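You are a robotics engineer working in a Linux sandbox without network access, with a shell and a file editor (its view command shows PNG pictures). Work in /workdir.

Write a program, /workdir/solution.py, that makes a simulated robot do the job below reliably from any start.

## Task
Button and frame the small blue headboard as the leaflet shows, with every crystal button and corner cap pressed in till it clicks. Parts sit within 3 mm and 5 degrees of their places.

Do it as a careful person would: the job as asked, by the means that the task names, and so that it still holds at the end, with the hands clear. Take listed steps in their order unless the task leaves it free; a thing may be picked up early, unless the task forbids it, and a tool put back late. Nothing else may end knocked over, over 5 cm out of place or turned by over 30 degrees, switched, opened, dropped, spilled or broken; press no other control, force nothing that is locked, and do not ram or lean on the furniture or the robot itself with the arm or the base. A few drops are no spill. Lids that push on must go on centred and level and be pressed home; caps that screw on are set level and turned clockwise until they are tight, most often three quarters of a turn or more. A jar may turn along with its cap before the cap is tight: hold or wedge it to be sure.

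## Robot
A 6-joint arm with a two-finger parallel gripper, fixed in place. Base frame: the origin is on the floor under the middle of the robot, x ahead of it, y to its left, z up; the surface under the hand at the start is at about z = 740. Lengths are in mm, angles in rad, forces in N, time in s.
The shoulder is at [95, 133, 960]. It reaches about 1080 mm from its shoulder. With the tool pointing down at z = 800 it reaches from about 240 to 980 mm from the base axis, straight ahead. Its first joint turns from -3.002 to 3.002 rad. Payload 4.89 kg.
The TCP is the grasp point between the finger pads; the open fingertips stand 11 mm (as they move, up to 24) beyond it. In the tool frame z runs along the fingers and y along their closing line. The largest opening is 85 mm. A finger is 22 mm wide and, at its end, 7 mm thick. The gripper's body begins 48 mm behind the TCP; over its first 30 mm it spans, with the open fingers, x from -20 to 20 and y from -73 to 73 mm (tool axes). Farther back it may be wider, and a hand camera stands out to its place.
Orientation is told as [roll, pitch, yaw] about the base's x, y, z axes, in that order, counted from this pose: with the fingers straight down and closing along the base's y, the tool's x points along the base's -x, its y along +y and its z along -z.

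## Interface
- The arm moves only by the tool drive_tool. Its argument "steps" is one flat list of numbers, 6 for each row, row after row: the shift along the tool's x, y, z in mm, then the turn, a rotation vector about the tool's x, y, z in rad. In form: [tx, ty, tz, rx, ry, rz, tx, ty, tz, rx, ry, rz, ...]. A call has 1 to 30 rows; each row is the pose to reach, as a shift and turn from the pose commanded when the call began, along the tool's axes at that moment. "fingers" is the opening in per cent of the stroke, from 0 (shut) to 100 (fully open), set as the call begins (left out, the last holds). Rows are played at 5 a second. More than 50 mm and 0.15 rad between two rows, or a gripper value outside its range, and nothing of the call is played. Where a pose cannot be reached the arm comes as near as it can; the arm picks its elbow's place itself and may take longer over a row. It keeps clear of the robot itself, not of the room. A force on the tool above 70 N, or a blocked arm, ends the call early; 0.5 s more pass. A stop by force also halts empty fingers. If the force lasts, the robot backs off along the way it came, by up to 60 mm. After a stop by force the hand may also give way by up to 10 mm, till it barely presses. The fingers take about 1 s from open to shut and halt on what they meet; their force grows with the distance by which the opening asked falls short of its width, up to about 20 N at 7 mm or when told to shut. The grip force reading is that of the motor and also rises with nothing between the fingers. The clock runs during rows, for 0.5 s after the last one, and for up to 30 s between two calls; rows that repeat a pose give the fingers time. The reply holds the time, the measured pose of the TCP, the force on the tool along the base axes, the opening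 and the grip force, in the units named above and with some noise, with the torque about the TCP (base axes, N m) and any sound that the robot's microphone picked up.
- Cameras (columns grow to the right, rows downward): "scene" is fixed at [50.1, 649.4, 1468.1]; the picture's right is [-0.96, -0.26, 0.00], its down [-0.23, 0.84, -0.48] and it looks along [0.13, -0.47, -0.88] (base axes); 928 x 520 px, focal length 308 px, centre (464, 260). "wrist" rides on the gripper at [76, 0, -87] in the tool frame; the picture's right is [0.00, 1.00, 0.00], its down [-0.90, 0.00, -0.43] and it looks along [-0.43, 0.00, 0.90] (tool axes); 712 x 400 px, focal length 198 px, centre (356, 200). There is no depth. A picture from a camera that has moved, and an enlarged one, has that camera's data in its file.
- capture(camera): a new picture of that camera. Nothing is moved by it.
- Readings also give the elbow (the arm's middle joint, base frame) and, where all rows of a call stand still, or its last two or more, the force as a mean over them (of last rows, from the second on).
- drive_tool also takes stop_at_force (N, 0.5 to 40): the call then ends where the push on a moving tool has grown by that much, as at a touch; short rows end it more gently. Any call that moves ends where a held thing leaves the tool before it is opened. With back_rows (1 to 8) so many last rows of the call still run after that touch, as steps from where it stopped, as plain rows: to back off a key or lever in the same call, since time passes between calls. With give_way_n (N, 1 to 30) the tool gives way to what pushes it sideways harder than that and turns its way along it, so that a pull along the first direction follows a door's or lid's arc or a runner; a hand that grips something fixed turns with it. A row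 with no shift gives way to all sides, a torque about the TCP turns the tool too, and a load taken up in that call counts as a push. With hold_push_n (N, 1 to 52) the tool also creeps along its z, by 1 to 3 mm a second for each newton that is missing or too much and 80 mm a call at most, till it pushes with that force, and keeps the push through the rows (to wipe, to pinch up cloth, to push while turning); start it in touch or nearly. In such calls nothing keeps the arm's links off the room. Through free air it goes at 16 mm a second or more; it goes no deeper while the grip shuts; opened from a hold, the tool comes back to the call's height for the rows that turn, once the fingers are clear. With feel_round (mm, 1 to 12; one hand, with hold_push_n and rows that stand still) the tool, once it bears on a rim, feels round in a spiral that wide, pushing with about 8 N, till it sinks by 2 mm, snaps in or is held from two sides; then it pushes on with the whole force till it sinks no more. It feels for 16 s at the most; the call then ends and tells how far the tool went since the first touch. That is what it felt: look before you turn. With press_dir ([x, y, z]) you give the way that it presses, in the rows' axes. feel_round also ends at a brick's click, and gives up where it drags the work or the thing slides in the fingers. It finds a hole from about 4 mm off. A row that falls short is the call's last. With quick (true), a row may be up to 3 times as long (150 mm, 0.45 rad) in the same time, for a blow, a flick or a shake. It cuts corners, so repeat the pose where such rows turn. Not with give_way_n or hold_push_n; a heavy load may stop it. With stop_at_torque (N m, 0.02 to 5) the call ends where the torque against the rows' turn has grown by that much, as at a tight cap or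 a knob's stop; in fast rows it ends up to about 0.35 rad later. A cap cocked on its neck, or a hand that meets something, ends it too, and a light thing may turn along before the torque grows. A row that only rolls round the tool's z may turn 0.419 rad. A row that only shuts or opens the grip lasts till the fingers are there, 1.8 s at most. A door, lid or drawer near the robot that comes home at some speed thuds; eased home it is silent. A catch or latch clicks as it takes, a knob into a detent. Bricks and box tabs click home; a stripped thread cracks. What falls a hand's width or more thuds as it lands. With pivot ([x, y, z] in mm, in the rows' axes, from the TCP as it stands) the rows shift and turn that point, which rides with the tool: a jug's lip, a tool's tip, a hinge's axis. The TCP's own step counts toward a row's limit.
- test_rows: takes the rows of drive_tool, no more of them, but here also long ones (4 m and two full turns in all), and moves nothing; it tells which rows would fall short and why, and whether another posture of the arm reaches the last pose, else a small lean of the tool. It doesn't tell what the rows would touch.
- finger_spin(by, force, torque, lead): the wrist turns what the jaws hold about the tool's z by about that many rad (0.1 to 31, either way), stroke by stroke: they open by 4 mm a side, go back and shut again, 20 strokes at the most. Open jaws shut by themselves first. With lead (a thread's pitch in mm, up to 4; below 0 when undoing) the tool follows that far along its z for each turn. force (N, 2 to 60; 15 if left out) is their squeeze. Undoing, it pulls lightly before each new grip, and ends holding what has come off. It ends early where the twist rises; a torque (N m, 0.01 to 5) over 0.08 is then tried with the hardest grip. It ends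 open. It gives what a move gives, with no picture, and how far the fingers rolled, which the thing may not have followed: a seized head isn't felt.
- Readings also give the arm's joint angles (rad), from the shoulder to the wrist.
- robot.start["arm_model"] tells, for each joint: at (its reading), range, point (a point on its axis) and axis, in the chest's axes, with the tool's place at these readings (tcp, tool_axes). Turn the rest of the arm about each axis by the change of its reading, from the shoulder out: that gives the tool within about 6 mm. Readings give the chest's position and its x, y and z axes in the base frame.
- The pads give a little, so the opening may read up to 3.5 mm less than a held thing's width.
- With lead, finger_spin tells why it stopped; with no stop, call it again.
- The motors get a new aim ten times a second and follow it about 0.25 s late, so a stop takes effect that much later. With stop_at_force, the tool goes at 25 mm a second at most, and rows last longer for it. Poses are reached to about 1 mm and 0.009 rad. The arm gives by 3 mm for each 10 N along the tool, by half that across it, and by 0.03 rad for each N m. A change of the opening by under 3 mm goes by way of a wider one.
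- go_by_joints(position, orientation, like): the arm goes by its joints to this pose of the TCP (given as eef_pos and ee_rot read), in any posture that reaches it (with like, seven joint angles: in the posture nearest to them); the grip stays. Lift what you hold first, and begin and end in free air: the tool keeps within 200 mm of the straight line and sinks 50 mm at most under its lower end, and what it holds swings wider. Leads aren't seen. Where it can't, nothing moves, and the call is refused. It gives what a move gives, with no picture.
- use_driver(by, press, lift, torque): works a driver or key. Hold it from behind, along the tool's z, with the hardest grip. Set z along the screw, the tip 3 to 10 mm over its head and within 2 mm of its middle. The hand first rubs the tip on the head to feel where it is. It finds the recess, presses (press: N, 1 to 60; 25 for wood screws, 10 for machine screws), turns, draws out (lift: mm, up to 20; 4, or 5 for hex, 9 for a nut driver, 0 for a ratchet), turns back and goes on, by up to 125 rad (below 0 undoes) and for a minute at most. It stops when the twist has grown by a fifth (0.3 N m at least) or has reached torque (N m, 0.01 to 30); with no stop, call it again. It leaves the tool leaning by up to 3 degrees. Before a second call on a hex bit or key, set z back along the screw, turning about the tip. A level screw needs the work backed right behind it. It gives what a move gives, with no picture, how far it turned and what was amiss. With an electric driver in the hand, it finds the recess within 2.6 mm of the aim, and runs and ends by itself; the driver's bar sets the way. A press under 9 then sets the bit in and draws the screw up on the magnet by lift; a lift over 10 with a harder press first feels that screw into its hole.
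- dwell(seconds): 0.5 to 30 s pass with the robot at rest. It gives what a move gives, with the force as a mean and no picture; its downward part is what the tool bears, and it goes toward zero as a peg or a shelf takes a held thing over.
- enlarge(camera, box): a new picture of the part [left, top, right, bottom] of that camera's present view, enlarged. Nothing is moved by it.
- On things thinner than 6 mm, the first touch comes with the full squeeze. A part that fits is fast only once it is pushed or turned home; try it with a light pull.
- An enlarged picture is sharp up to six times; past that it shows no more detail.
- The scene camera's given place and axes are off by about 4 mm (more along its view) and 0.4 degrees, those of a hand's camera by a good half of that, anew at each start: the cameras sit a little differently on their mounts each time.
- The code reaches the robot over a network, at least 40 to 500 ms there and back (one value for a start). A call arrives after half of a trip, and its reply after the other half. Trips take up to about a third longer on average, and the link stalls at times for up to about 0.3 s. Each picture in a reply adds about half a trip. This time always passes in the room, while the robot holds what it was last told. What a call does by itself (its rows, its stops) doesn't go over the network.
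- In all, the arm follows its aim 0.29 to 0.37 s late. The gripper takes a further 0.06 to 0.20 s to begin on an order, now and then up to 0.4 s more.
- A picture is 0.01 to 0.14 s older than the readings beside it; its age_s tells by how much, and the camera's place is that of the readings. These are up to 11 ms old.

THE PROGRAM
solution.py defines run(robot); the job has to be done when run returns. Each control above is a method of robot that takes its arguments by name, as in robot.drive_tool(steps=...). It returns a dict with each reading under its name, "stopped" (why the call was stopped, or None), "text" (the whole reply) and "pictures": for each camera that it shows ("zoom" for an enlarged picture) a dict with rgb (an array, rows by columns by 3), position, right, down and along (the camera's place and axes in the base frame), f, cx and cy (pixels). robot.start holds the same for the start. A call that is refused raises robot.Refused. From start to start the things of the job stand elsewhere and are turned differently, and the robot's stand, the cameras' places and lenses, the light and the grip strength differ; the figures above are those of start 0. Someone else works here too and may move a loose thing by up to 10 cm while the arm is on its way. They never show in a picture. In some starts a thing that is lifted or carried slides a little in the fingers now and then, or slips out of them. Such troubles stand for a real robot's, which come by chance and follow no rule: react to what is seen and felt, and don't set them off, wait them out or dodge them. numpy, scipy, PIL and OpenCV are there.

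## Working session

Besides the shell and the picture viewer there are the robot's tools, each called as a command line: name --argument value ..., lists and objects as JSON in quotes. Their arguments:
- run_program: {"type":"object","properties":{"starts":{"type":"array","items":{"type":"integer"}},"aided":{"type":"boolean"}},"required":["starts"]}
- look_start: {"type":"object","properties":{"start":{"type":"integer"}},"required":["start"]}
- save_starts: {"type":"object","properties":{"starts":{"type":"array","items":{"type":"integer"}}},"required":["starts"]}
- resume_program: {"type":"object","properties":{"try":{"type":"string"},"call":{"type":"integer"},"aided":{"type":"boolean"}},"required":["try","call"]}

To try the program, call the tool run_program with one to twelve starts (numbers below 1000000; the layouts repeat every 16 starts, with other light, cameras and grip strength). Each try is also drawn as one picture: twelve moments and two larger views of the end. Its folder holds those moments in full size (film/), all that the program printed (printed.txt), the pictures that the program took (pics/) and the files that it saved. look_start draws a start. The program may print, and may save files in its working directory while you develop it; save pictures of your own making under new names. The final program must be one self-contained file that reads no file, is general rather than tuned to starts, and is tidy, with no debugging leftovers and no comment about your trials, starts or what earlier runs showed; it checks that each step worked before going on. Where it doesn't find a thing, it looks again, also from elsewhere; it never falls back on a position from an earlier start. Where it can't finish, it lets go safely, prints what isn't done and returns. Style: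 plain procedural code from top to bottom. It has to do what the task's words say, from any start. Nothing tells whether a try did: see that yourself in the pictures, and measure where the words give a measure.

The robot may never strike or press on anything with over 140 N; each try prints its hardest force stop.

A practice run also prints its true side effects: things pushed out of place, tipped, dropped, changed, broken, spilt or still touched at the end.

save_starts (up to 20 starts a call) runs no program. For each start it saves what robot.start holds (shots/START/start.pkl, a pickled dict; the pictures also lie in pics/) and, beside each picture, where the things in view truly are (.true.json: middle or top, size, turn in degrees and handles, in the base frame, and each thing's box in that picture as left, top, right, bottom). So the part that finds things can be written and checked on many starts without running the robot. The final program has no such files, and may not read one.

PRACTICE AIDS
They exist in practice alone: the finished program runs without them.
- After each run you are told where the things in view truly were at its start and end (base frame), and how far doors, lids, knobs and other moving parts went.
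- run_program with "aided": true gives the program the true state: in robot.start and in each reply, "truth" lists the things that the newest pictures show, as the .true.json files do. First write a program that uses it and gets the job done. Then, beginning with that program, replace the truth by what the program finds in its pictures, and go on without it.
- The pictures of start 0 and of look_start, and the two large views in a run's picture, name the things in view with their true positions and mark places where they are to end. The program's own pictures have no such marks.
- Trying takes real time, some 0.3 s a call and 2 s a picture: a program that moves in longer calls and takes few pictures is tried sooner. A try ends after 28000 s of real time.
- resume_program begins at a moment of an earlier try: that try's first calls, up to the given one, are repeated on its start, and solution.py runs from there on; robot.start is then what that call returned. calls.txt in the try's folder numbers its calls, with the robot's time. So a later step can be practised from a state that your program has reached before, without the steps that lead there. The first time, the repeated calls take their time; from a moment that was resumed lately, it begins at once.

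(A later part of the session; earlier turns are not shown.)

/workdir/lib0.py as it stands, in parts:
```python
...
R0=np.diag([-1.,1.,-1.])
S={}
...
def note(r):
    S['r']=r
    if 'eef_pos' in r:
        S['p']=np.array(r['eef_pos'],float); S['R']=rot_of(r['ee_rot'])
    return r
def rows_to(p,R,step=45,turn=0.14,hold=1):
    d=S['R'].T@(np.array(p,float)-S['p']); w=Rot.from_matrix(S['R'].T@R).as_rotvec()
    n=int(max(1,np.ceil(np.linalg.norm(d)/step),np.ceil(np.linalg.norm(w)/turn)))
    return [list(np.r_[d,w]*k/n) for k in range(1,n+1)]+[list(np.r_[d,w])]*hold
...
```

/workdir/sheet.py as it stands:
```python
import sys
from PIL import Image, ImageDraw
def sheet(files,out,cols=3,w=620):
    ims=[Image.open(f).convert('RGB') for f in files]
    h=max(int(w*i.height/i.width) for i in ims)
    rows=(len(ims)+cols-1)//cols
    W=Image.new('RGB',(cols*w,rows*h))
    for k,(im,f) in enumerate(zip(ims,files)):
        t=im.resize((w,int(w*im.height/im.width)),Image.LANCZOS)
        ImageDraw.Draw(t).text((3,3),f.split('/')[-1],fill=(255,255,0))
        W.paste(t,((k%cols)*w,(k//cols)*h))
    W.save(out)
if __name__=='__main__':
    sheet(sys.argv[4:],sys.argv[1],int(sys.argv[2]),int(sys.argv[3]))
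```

View /workdir/pics/a.png

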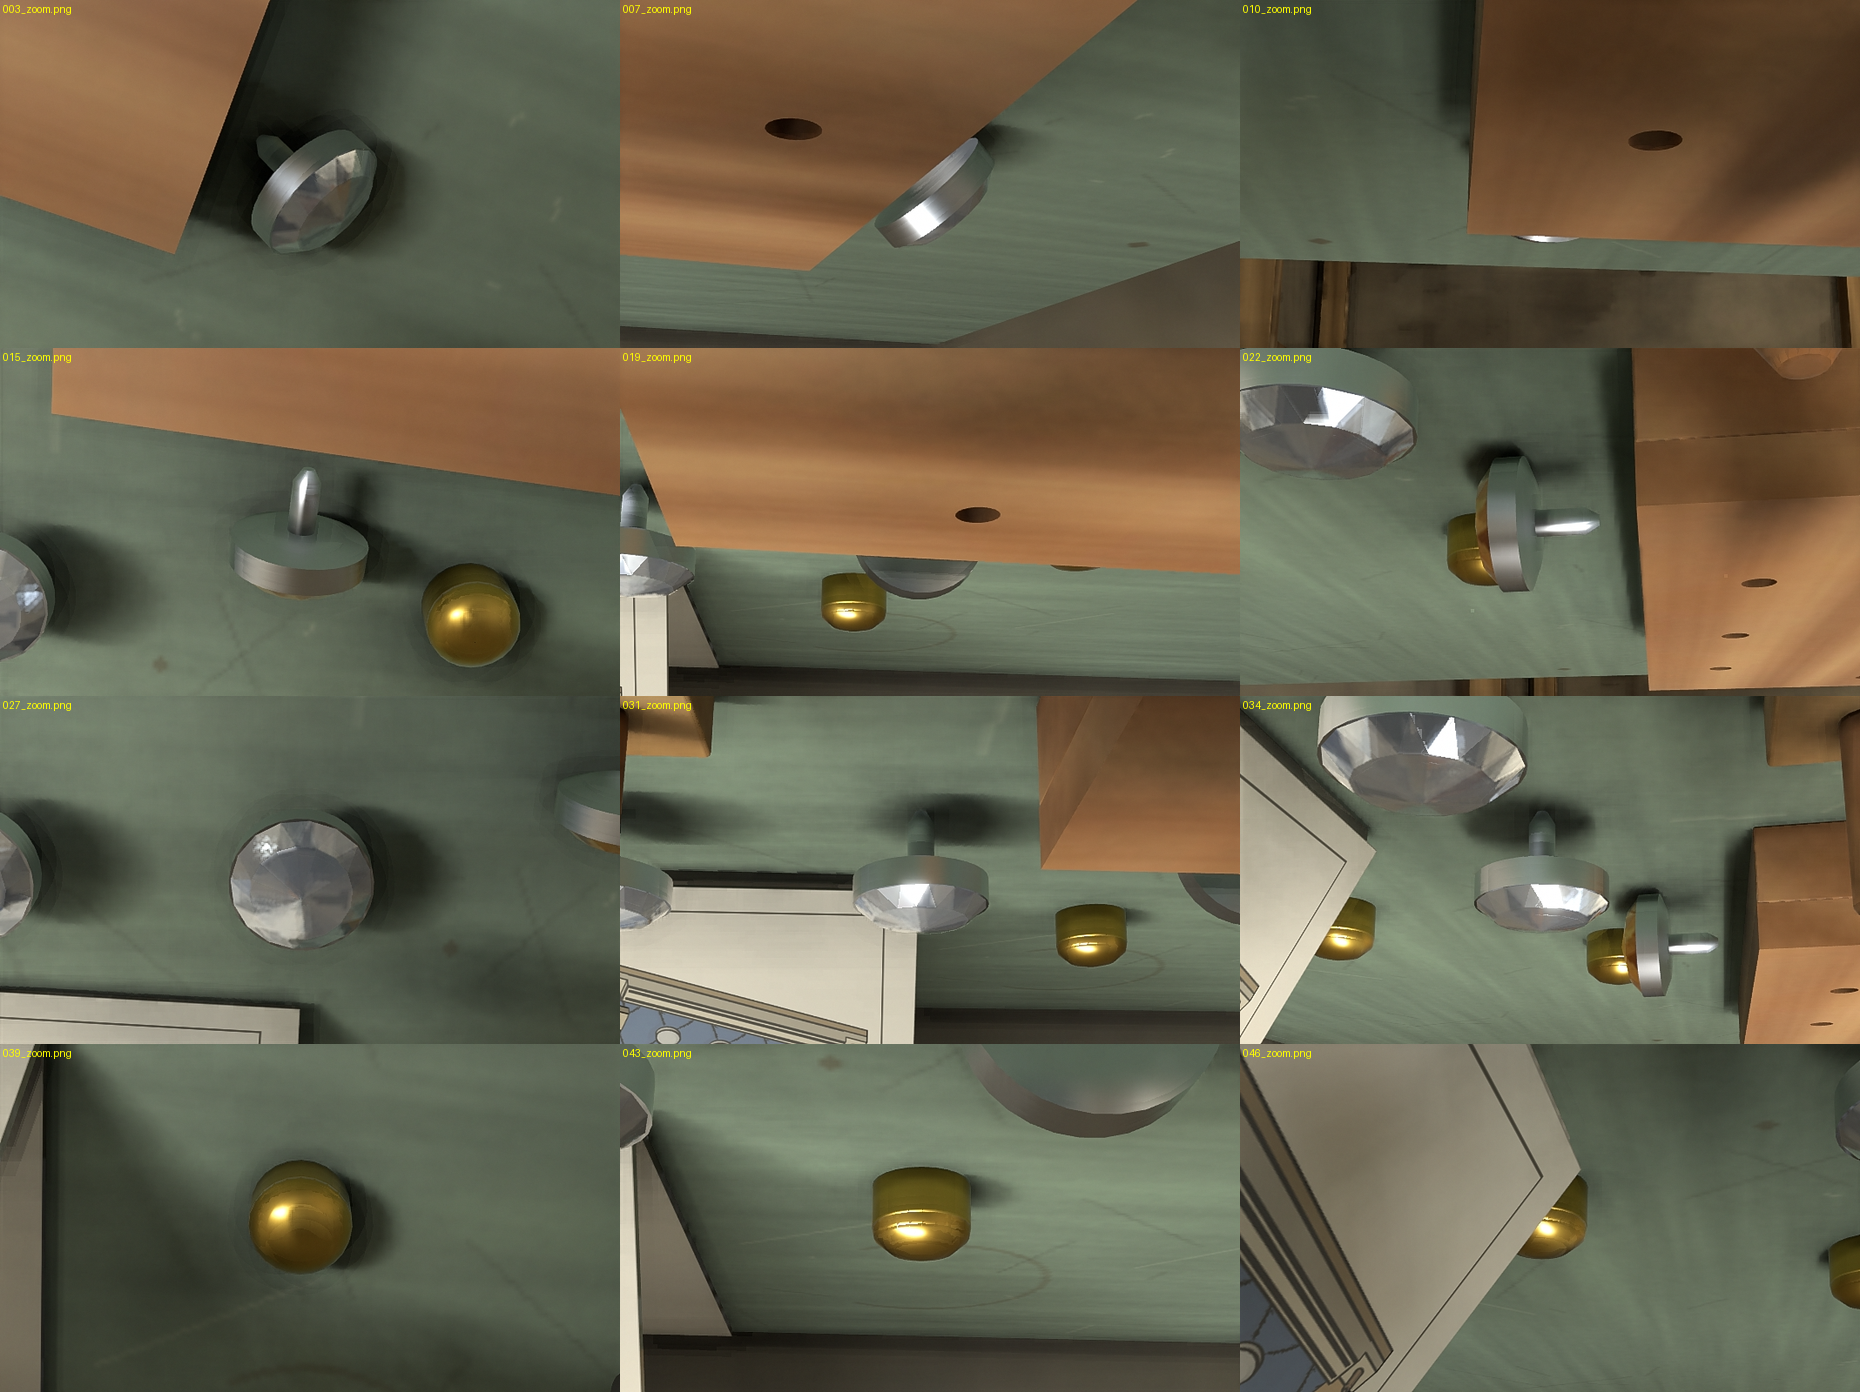

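View /workdir/pics/b.png

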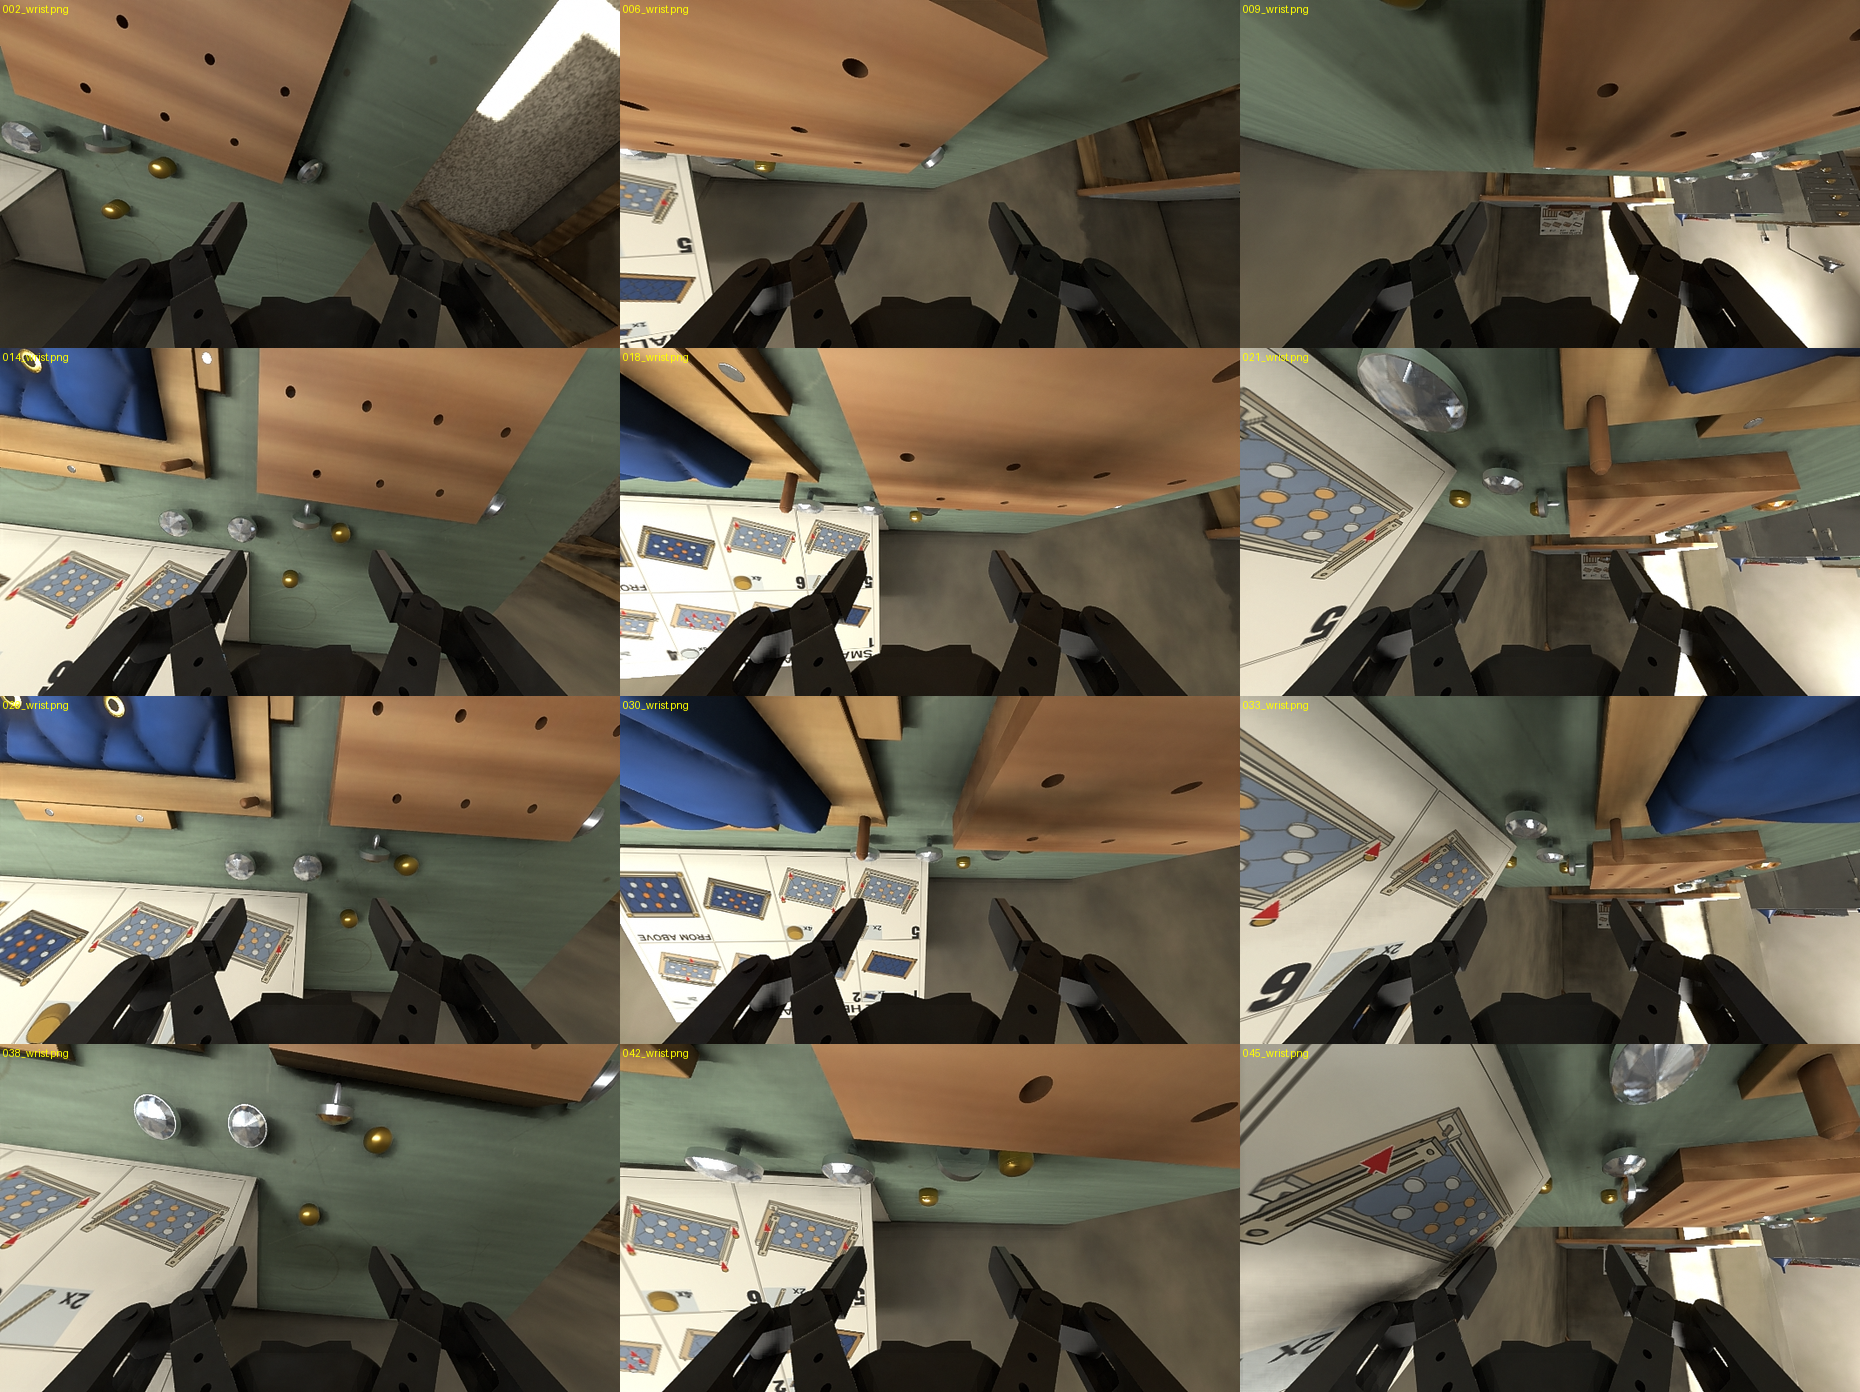

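```bash
cd /workdir; python3 -c "
from PIL import Image
print(Image.open('runs/003_start6/pics/003_zoom.png').size)"; cat runs/003_start6/pics/003_zoom.json; echo; cat runs/003_start6/pics/002_wrist.json; echo
cat > dev.py <<'EOF'
import numpy as np, cv2, json, pickle, glob, os
from PIL import Image
def load(png):
    d=json.load(open(png[:-4]+'.json'))
    p={k:(np.array(v,float) if isinstance(v,list) else v) for k,v in d.items()}
    p['rgb']=np.array(Image.open(png).convert('RGB'))
    return p
def project(pic,P):
    d=np.array(P,float)-pic['position']
    z=d@pic['along']
    return np.stack([pic['cx']+pic['f']*(d@pic['right'])/z,pic['cy']+pic['f']*(d@pic['down'])/z],-1)
def ortho(pic,o,ang,w,h,z,res=1.0):
    c,s=np.cos(ang),np.sin(ang)
    u,v=np.meshgrid((np.arange(w)-w/2)*res,-(np.arange(h)-h/2)*res)
    P=np.stack([o[0]+c*u-s*v,o[1]+s*u+c*v,np.full(u.shape,z)],-1)
    q=project(pic,P).astype(np.float32)
    return cv2.remap(pic['rgb'],q[...,0],q[...,1],cv2.INTER_LINEAR)
def save(a,n): Image.fromarray(a).save('/workdir/pics/'+n+'.png')
def grid(ims,cols):
    h=max(i.shape[0] for i in ims); w=max(i.shape[1] for i in ims)
    rows=(len(ims)+cols-1)//cols
    W=np.zeros((rows*h,cols*w,3),np.uint8)
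    for k,i in enumerate(ims):
        if i.ndim==2: i=np.dstack([i]*3)
        W[k//cols*h:k//cols*h+i.shape[0],k%cols*w:k%cols*w+i.shape[1]]=i
    return W
EOF
python3 - <<'EOF'
from dev import *
ims=[]
for i in range(16):
    p=load(f'shots/{i}/pics/000_scene.png')
    im=ortho(p,(640,380),-np.pi/4,620,340,750,2.5)
    q=lambda x,y:(int(310+((x-640)*.7071-(y-380)*.7071)/2.5),int(170-((x-640)*.7071+(y-380)*.7071)/2.5))
    cv2.circle(im,q(0,0),int(980/2.5),(255,0,0),1)
    cv2.putText(im,str(i),(5,20),0,0.7,(255,255,0),2)
    ims.append(im)
save(grid(ims[:9],3),'a'); save(grid(ims[9:],3),'b')
EOF
```

```text
(712, 400)
{"position": [307.0, 714.1, 923.4], "right": [-0.9182, 0.3962, 0.0033], "down": [0.359, 0.8285, 0.4297], "along": [0.1675, 0.3957, -0.903], "f": 988.6, "cx": 361.0, "cy": 234.5, "age_s": 0.049}
{"position": [306.9, 714.1, 923.3], "right": [-0.9183, 0.396, 0.0033], "down": [0.3588, 0.8287, 0.4296], "along": [0.1674, 0.3957, -0.903], "f": 197.7, "cx": 356.0, "cy": 200.0, "age_s": 0.047}
```

View /workdir/pics/a.png

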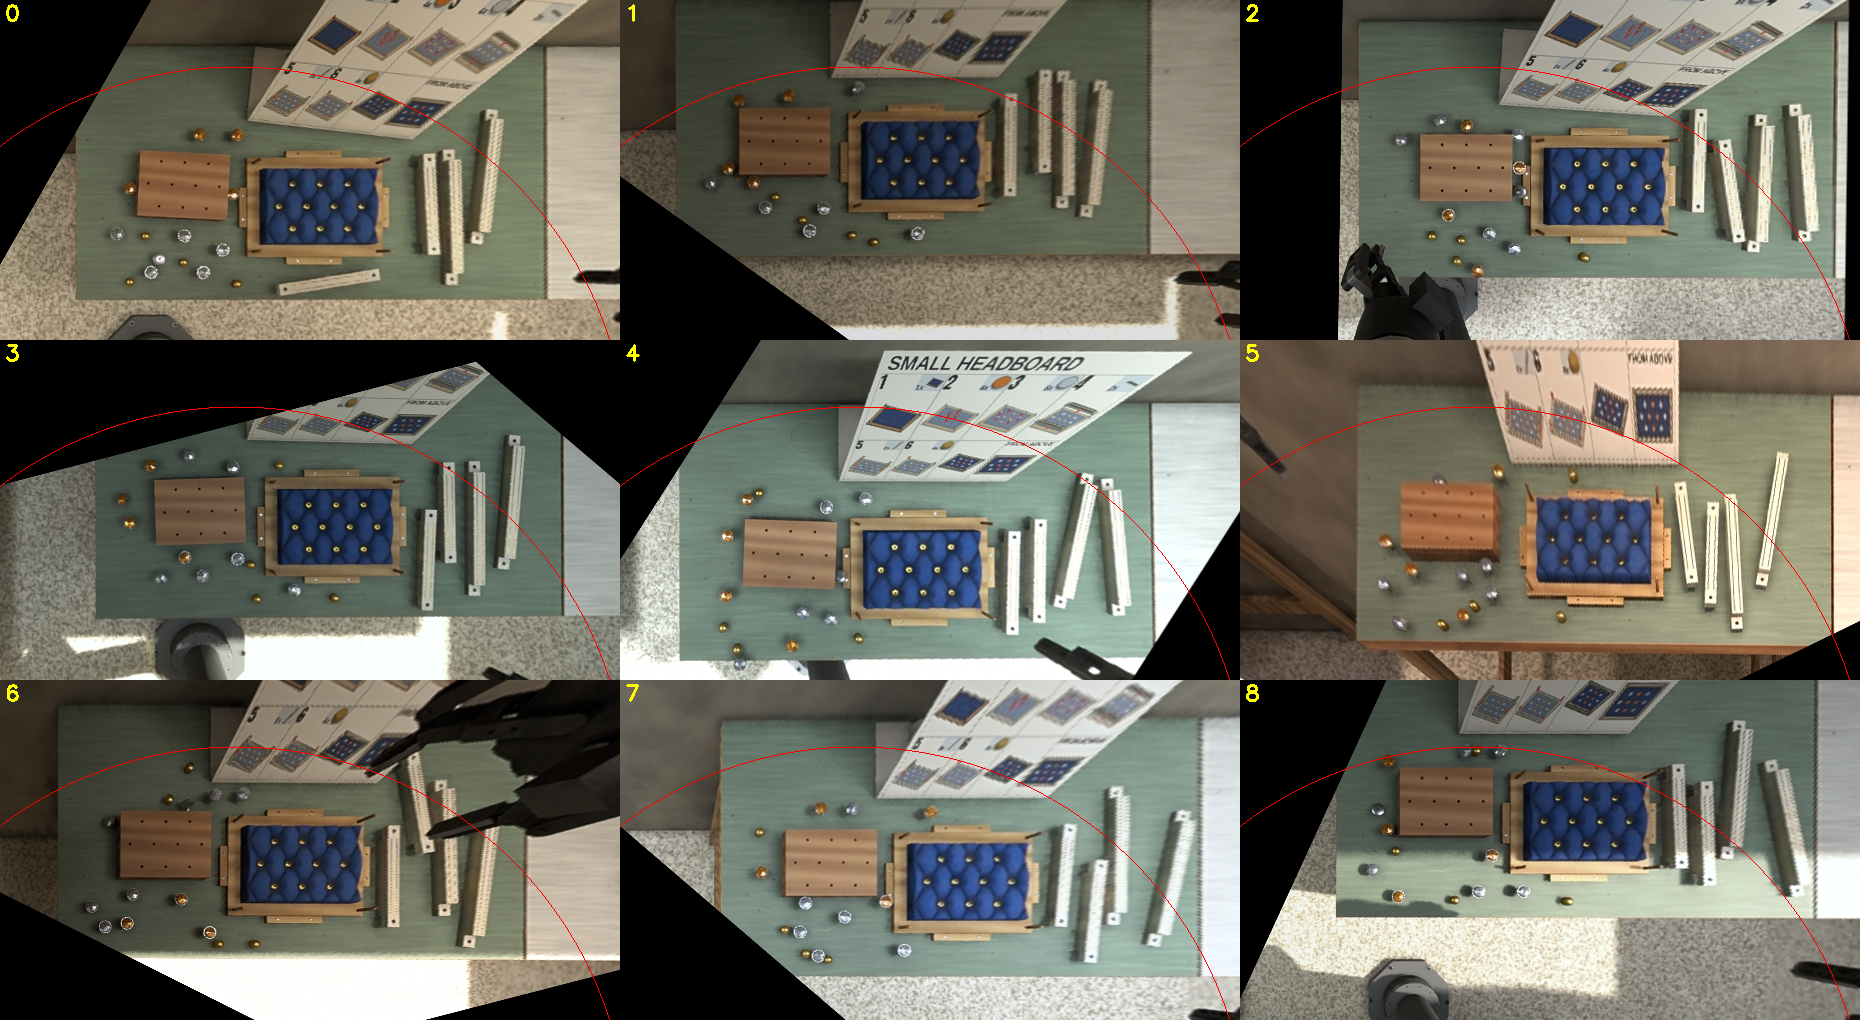

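View /workdir/pics/b.png

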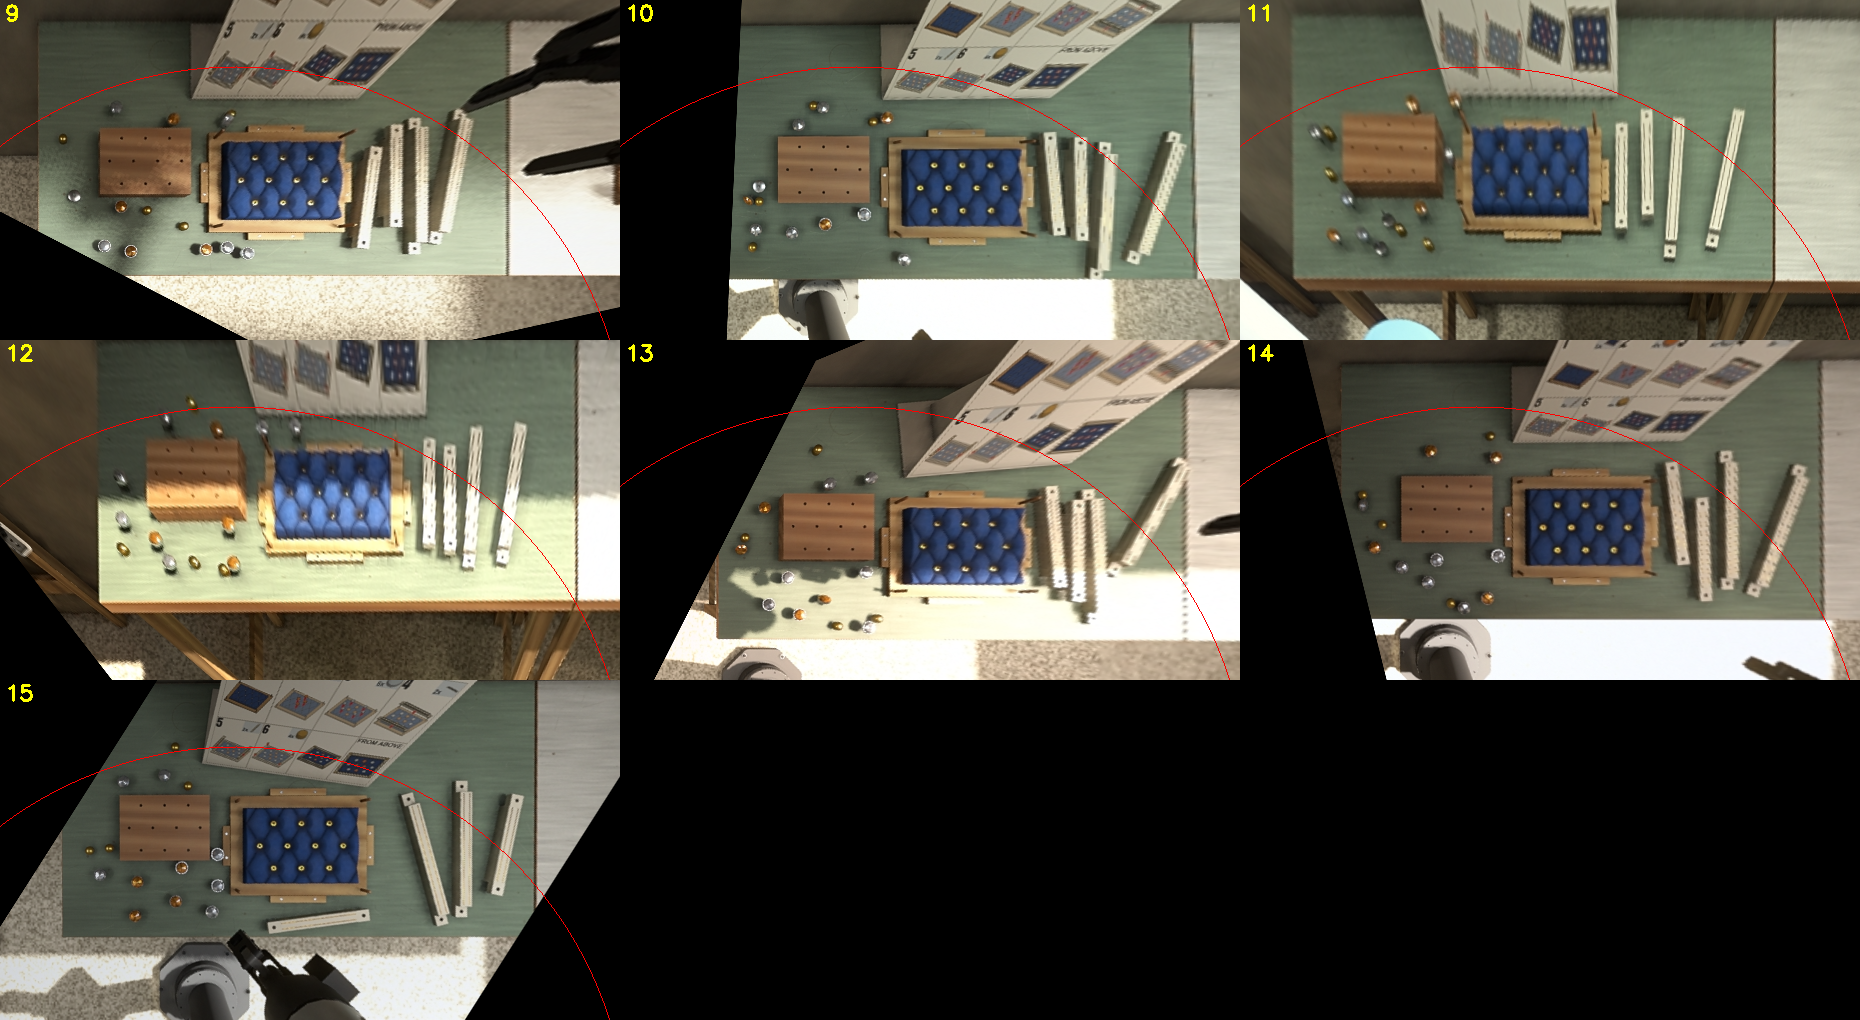

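```bash
cd /workdir; python3 - <<'EOF'
from dev import *
def cushion(pic):
    rgb=cv2.GaussianBlur(pic['rgb'],(0,0),1).astype(np.float32)+4
    m=((rgb[...,2]>1.6*rgb[...,0])&(rgb[...,2]>1.3*rgb[...,1])).astype(np.uint8)
    m=cv2.morphologyEx(m,cv2.MORPH_CLOSE,np.ones((3,3)))
    out=[]
    for c in cv2.findContours(m,cv2.RETR_EXTERNAL,cv2.CHAIN_APPROX_NONE)[0]:
        if len(c)<30: continue
        q=c[:,0].astype(float)
        d=pic['along']+np.outer((q[:,0]-pic['cx'])/pic['f'],pic['right'])+np.outer((q[:,1]-pic['cy'])/pic['f'],pic['down'])
        if d[:,2].max()>-0.05: continue
        P=pic['position']+d*((770-pic['position'][2])/d[:,2])[:,None]
        (x,y),(w,h),a=cv2.minAreaRect(P[:,:2].astype(np.float32))
        if w<h: w,h,a=h,w,a+90
        out.append(np.round([x,y,w,h,(a+90)%180-90]))
    return out
for i in range(16):
    print(i,cushion(load(f'shots/{i}/pics/000_scene.png')))
EOF
cat lib0.py > solution.py; cat >> solution.py <<'EOF'
import time
def Rz(a): return Rot.from_euler('z',a).as_matrix()
def Ry(a): return Rot.from_euler('y',a).as_matrix()
def cmove(robot,p,R,hold=1,**kw):
    if 'cp' in S: S['p'],S['R']=S['cp'],S['cR']
    rows=rows_to(p,R,45,0.14,hold)
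    assert len(rows)<=30
    r=note(robot.drive_tool(steps=[float(v) for row in rows for v in row],**kw))
    S['cp'],S['cR']=np.array(p,float),R
    print('err',np.round(S['p']-p,1),np.round(Rot.from_matrix(S['R']@R.T).as_rotvec(),4),r['stopped'],r['joint angles'],r['clock'])
    return r
def shot(robot,box):
    return robot.enlarge(camera='wrist',box=box)
def run(robot):
    note(robot.start)
    t0=time.time()
    C=np.array([648.,380,770]); u=np.array([.7071,-.7071,0]); v=np.array([.7071,.7071,0])
    # headboard views
    for yaw,off,h in ((0.785,(0,0),260),(0.785+1.57,(0,-30),260),(0.785-1.57,(0,-30),260),(0.785,(-100,-60),140),(0.785,(100,-60),140),(0.785+1.57,(-100,30),140),(0.785-1.57,(100,30),140)):
        R=Rz(yaw)@R0
        p=C+u*off[0]+v*off[1]+[0,0,h-87]
        cmove(robot,p,R)
        r=note(robot.dwell(seconds=1)); print('   after dwell',np.round(S['p']-p,1),r['wrist_force'],r['moment'])
        shot(robot,[178,20,534,220])
    # small steps
    R=Rz(0.785)@R0; p=C+[0,0,150]
    cmove(robot,p,R)
    for k in range(6):
        p=p+[0.3,0,0]; cmove(robot,p,R,hold=0)
    for k in range(6):
        p=p+[-0.3,0.3,0]; cmove(robot,p,R,hold=0)
    # gripper seen by the scene camera
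    sc=robot.start['pictures']['scene']
    P=np.array([450.,450,1000])
    d=P-sc['position']; d/=np.linalg.norm(d)
    R=Rz(0.785)@R0
    for o in (100,55,35,0):
        r=cmove(robot,P,R,hold=6,fingers=o); print(r['opening'],r['finger_force'])
        robot.capture(camera='wrist')
        shot(robot,[237,180,475,314])
    print('real',time.time()-t0)
EOF
```

```text
0 [array([576., 312., 276., 177., -45.])]
1 [array([623., 423., 276., 181., -45.]), array([ 2031., -1048.,   363.,   295.,   -44.]), array([ 2581., -1595.,   430.,   291.,   -44.])]
2 [array([912., 589.,  83.,  49., -67.]), array([696., 270., 286., 181., -45.])]
3 [array([931., 382.,  58.,  24.,  -4.]), array([967., 356.,  48.,  23.,  -3.]), array([648., 317., 276., 179., -45.]), array([-2134.,   194.,   186.,   100.,   -30.])]
4 [array([727., 608.,  84.,  37., -59.]), array([517., 303., 281., 184., -45.])]
5 [array([651., 228., 271., 189., -46.])]
6 [array([580., 381., 276., 180., -45.]), array([923., 718.,  44.,  40., -81.])]
7 [array([633., 269., 286., 182., -45.]), array([926., 579.,  60.,  40.,  -0.]), array([ 2092., -1276.,   425.,   312.,   -44.]), array([ 2696., -1882.,   519.,   316.,   -44.])]
8 [array([1007.,  819.,   82.,   72.,   11.]), array([934., 598.,  23.,  18.,  20.]), array([994., 502.,  81.,  24., -45.]), array([1041.,  504.,   87.,   26.,  -43.]), array([734., 380., 291., 186., -45.])]
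9 [array([552., 421., 279., 181., -45.]), array([887., 775.,  49.,  38., -72.]), array([ 2117., -1022.,   243.,    29.,   -36.])]
10 [array([928., 606.,  74.,  43., -62.]), array([655., 307., 281., 179., -45.])]
11 [array([586., 387., 275., 199., -46.])]
12 [array([694., 348., 271., 196., -45.]), array([ 2128., -1302.,   231.,    83.,   -11.]), array([ 2725., -1655.,   500.,   247.,     8.])]
13 [array([614., 273., 278., 175., -45.]), array([ 2424., -1713.,   243.,   140.,   -50.])]
14 [array([906., 581.,  52.,  14., -47.]), array([664., 301., 276., 177., -45.]), array([ 2023., -1171.,   283.,   132.,    59.])]
15 [array([791., 758.,  74.,  35., -68.]), array([853., 465.,  30.,  11.,  48.]), array([877., 431.,  32.,   9.,  43.]), array([625., 413., 276., 179., -45.])]
```

```bash
cd /workdir; sed -i 's/C=np.array(\[648.,380,770\])/C=np.array([648.,317,770])/' solution.py
```

```text
(no output)
```

run_program --starts '[3]' --aided true

```text
start 3: the program ran to its end; ended at 66 s after 46 calls; force stops 0; side effects: none; picture: runs/004_start3/film.png
truly, at the start (base frame, mm): long frame rail middle [910.0, 47.0, 752.0], turned 45.0 degrees; short frame rail middle [766.0, 82.0, 752.0], turned 42.0 degrees; long frame rail middle [1020.0, 31.0, 752.0], turned 40.0 degrees; short frame rail middle [886.0, 128.0, 752.0], turned -134.0 degrees; clear crystal button middle [341.0, 453.0, 754.0], turned -42.0 degrees; clear crystal button middle [477.0, 265.0, 754.0], turned 180.0 degrees; clear crystal button middle [264.0, 523.0, 754.0], turned 54.0 degrees; clear crystal button middle [433.0, 421.0, 754.0], turned -157.0 degrees; clear crystal button middle [531.0, 688.0, 754.0], turned 153.0 degrees; clear crystal button middle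 [587.0, 590.0, 754.0], turned 15.0 degrees; amber crystal button middle [332.0, 732.0, 750.0], turned -175.0 degrees; amber crystal button middle [307.0, 675.0, 754.0], turned 98.0 degrees; amber crystal button middle [343.0, 517.0, 754.0], turned -139.0 degrees; amber crystal button middle [445.0, 738.0, 754.0], turned -153.0 degrees; corner cap middle [447.0, 383.0, 748.0], turned -171.0 degrees; corner cap middle [675.0, 510.0, 748.0], turned -53.0 degrees
truly, at the end (base frame, mm): long frame rail middle [910.0, 47.0, 752.0], turned 45.0 degrees; short frame rail middle [766.0, 82.0, 752.0], turned 42.0 degrees; long frame rail middle [1020.0, 31.0, 752.0], turned 40.0 degrees; short frame rail middle [886.0, 128.0, 752.0], turned -134.0 degrees; clear crystal button middle [341.0, 453.0, 754.0], turned -42.0 degrees; clear crystal button middle [477.0, 265.0, 754.0], turned 180.0 degrees; clear crystal button middle [264.0, 523.0, 754.0], turned 54.0 degrees; clear crystal button middle [433.0, 421.0, 754.0], turned -157.0 degrees; clear crystal button middle [531.0, 688.0, 754.0], turned 153.0 degrees; clear crystal button middle [587.0, 590.0, 754.0], turned 15.0 degrees; amber crystal button middle [332.0, 732.0, 750.0], turned -175.0 degrees; amber crystal button middle [307.0, 675.0, 754.0], turned 98.0 degrees; amber crystal button middle [343.0, 517.0, 754.0], turned -139.0 degrees; amber crystal button middle [445.0, 738.0, 754.0], turned -153.0 degrees; corner cap middle [447.0, 383.0, 748.0], turned -171.0 degrees; corner cap middle [675.0, 510.0, 748.0], turned -53.0 degrees
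0.469, 0.0, 1.876, 2.344, 1.574, -0.384] 20.2
   after dwell [ 0.1  0.2 -0.6] [-0.2, -1.2, -0.5] [0.01, -0.02, -0.01]
err [-0.7  0.7  0.5] [-0.0035  0.0007 -0.001 ] None [0.113, 0.581, 0.0, 1.681, 2.258, 1.574, -0.668] 24.1
   after dwell [-0.7  0.7  0.6] [0.2, 0.6, 0.3] [0.0, -0.02, -0.03]
err [-0.7 -1.1 -0.2] [ 0.0007 -0.005   0.    ] None [0.449, 0.628, 0.0, 1.599, 2.232, 1.573, -1.904] 29.2
   after dwell [-0.5 -1.3 -0.1] [0.6, 0.2, -0.6] [0.01, 0.01, 0.02]
err [-1.3 -0.2  1.2] [ 0.0035  0.0007 -0.    ] None [0.188, 0.737, 0.0, 1.398, 2.133, 1.567, 0.976] 36.6
   after dwell [-1.3 -0.1  1.2] [-0.3, 0.6, -0.3] [0.01, -0.01, -0.02]
err [ 0.2  0.5 -0.3] [ 0.0035 -0.0007 -0.001 ] None [0.291, 0.496, 0.0, 1.531, 2.028, 1.567, -0.492] 41.7
err [ 0.   0.4 -0.4] [ 0.0035 -0.0007 -0.001 ] None [0.291, 0.496, 0.0, 1.531, 2.026, 1.567, -0.492] 42.7
err [-0.3  0.4 -0.3] [ 0.0035 -0.0007 -0.001 ] None [0.291, 0.496, 0.0, 1.531, 2.026, 1.567, -0.492] 43.6
err [-0.6  0.4 -0.3] [ 0.0035 -0.0007 -0.001 ] None [0.291, 0.496, 0.0, 1.531, 2.026, 1.567, -0.492] 44.6
err [ 0.1 -0.1 -0.3] [ 0.0035 -0.0007 -0.001 ] None [0.291, 0.497, 0.0, 1.529, 2.026, 1.567, -0.492] 45.5
err [-0.2 -0.1 -0.2] [ 0.0035 -0.0007 -0.001 ] None [0.291, 0.497, 0.0, 1.529, 2.026, 1.567, -0.492] 46.4
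err [-0.5 -0.1 -0.2] [ 0.0035 -0.0007 -0.001 ] None [0.291, 0.497, 0.0, 1.529, 2.026, 1.567, -0.492] 47.4
err [-0.2 -0.4 -0.2] [ 0.0035 -0.0007 -0.001 ] None [0.291, 0.497, 0.0, 1.529, 2.026, 1.567, -0.492] 48.3
err [-1.2 -0.2 -0.1] [ 0.0035 -0.0007 -0.001 ] None [0.291, 0.496, 0.0, 1.531, 2.028, 1.567, -0.49] 49.3
err [-1.  -0.5 -0.1] [ 0.0035 -0.0007 -0.001 ] None [0.291, 0.496, 0.0, 1.531, 2.026, 1.567, -0.49] 50.2
err [-0.7 -0.8 -0.1] [ 0.0035 -0.0007 -0.001 ] None [0.291, 0.496, 0.0, 1.531, 2.026, 1.567, -0.49] 51.2
err [-0.5  0.2  0.6] [ 0.0035 -0.0007 -0.001 ] None [0.293, 0.496, 0.0, 1.527, 2.025, 1.567, -0.489] 52.1
err [-0.2 -0.3  0.3] [ 0.0035 -0.0007 -0.001 ] None [0.293, 0.496, 0.0, 1.529, 2.025, 1.567, -0.49] 53.0
err [-1.4 -0.6  0.4] [ 0.0035 -0.0007 -0.001 ] None [0.628, 0.257, 0.0, 1.649, 1.908, 1.567, -0.154] 56.2
85.2 0.0
err [-1.4 -0.5  0.4] [ 0.0035 -0.0007 -0.001 ] None [0.628, 0.257, 0.0, 1.649, 1.908, 1.567, -0.154] 59.3
47.1 0.0
err [-1.4 -0.6  0.4] [ 0.0035 -0.0007 -0.001 ] None [0.628, 0.257, 0.0, 1.649, 1.908, 1.567, -0.154] 62.2
30.4 0.2
err [-1.4 -0.6  0.4] [ 0.0035 -0.0007 -0.001 ] None [0.628, 0.257, 0.0, 1.649, 1.908, 1.567, -0.154] 65.4
0.1 31.7
real 59.989075660705566
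```

```bash
cd /workdir; ls runs
```

```text
002_start15
003_start6
004_start3
```

```bash
cd /workdir; head -14 runs/004_start3/printed.txt; ls runs/004_start3/pics | grep png; python3 sheet.py pics/a.png 3 620 $(ls runs/004_start3/pics/*.png | tail -15)
```

```text
err [-1.5  0.3 -1.8] [-0.0035 -0.0007 -0.001 ] None [0.295, 0.473, 0.0, 1.504, 1.977, 1.574, -0.489] 2.6
   after dwell [-1.5  0.2 -1.9] [0.2, 0.2, 0.4] [-0.02, -0.01, -0.01]
err [ 0.1 -0.6 -0.3] [ 0.     0.    -0.001] None [0.269, 0.41, 0.0, 1.595, 2.005, 1.571, -2.084] 7.7
   after dwell [ 0.2 -0.5 -0.3] [-0.2, -0.5, -0.6] [0.0, 0.01, -0.02]
err [-0.1 -0.4 -0.2] [ 0.0014 -0.0014  0.001 ] None [0.269, 0.408, 0.0, 1.597, 2.007, 1.569, 1.052] 15.1
   after dwell [-0.1 -0.4 -0.3] [0.0, -0.7, 0.6] [0.04, -0.01, 0.02]
err [ 0.   0.2 -0.7] [-0.005  -0.0007  0.    ] None [0.4, 0.469, 0.0, 1.876, 2.344, 1.574, -0.384] 20.2
   after dwell [ 0.1  0.2 -0.6] [-0.2, -1.2, -0.5] [0.01, -0.02, -0.01]
err [-0.7  0.7  0.5] [-0.0035  0.0007 -0.001 ] None [0.113, 0.581, 0.0, 1.681, 2.258, 1.574, -0.668] 24.1
   after dwell [-0.7  0.7  0.6] [0.2, 0.6, 0.3] [0.0, -0.02, -0.03]
err [-0.7 -1.1 -0.2] [ 0.0007 -0.005   0.    ] None [0.449, 0.628, 0.0, 1.599, 2.232, 1.573, -1.904] 29.2
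   after dwell [-0.5 -1.3 -0.1] [0.6, 0.2, -0.6] [0.01, 0.01, 0.02]
err [-1.3 -0.2  1.2] [ 0.0035  0.0007 -0.    ] None [0.188, 0.737, 0.0, 1.398, 2.133, 1.567, 0.976] 36.6
   after dwell [-1.3 -0.1  1.2] [-0.3, 0.6, -0.3] [0.01, -0.01, -0.02]
000_scene.png
000_wrist.png
003_zoom.png
007_zoom.png
011_zoom.png
015_zoom.png
019_zoom.png
023_zoom.png
027_zoom.png
045_wrist.png
046_zoom.png
049_wrist.png
050_zoom.png
052_wrist.png
053_zoom.png
056_wrist.png
057_zoom.png
```

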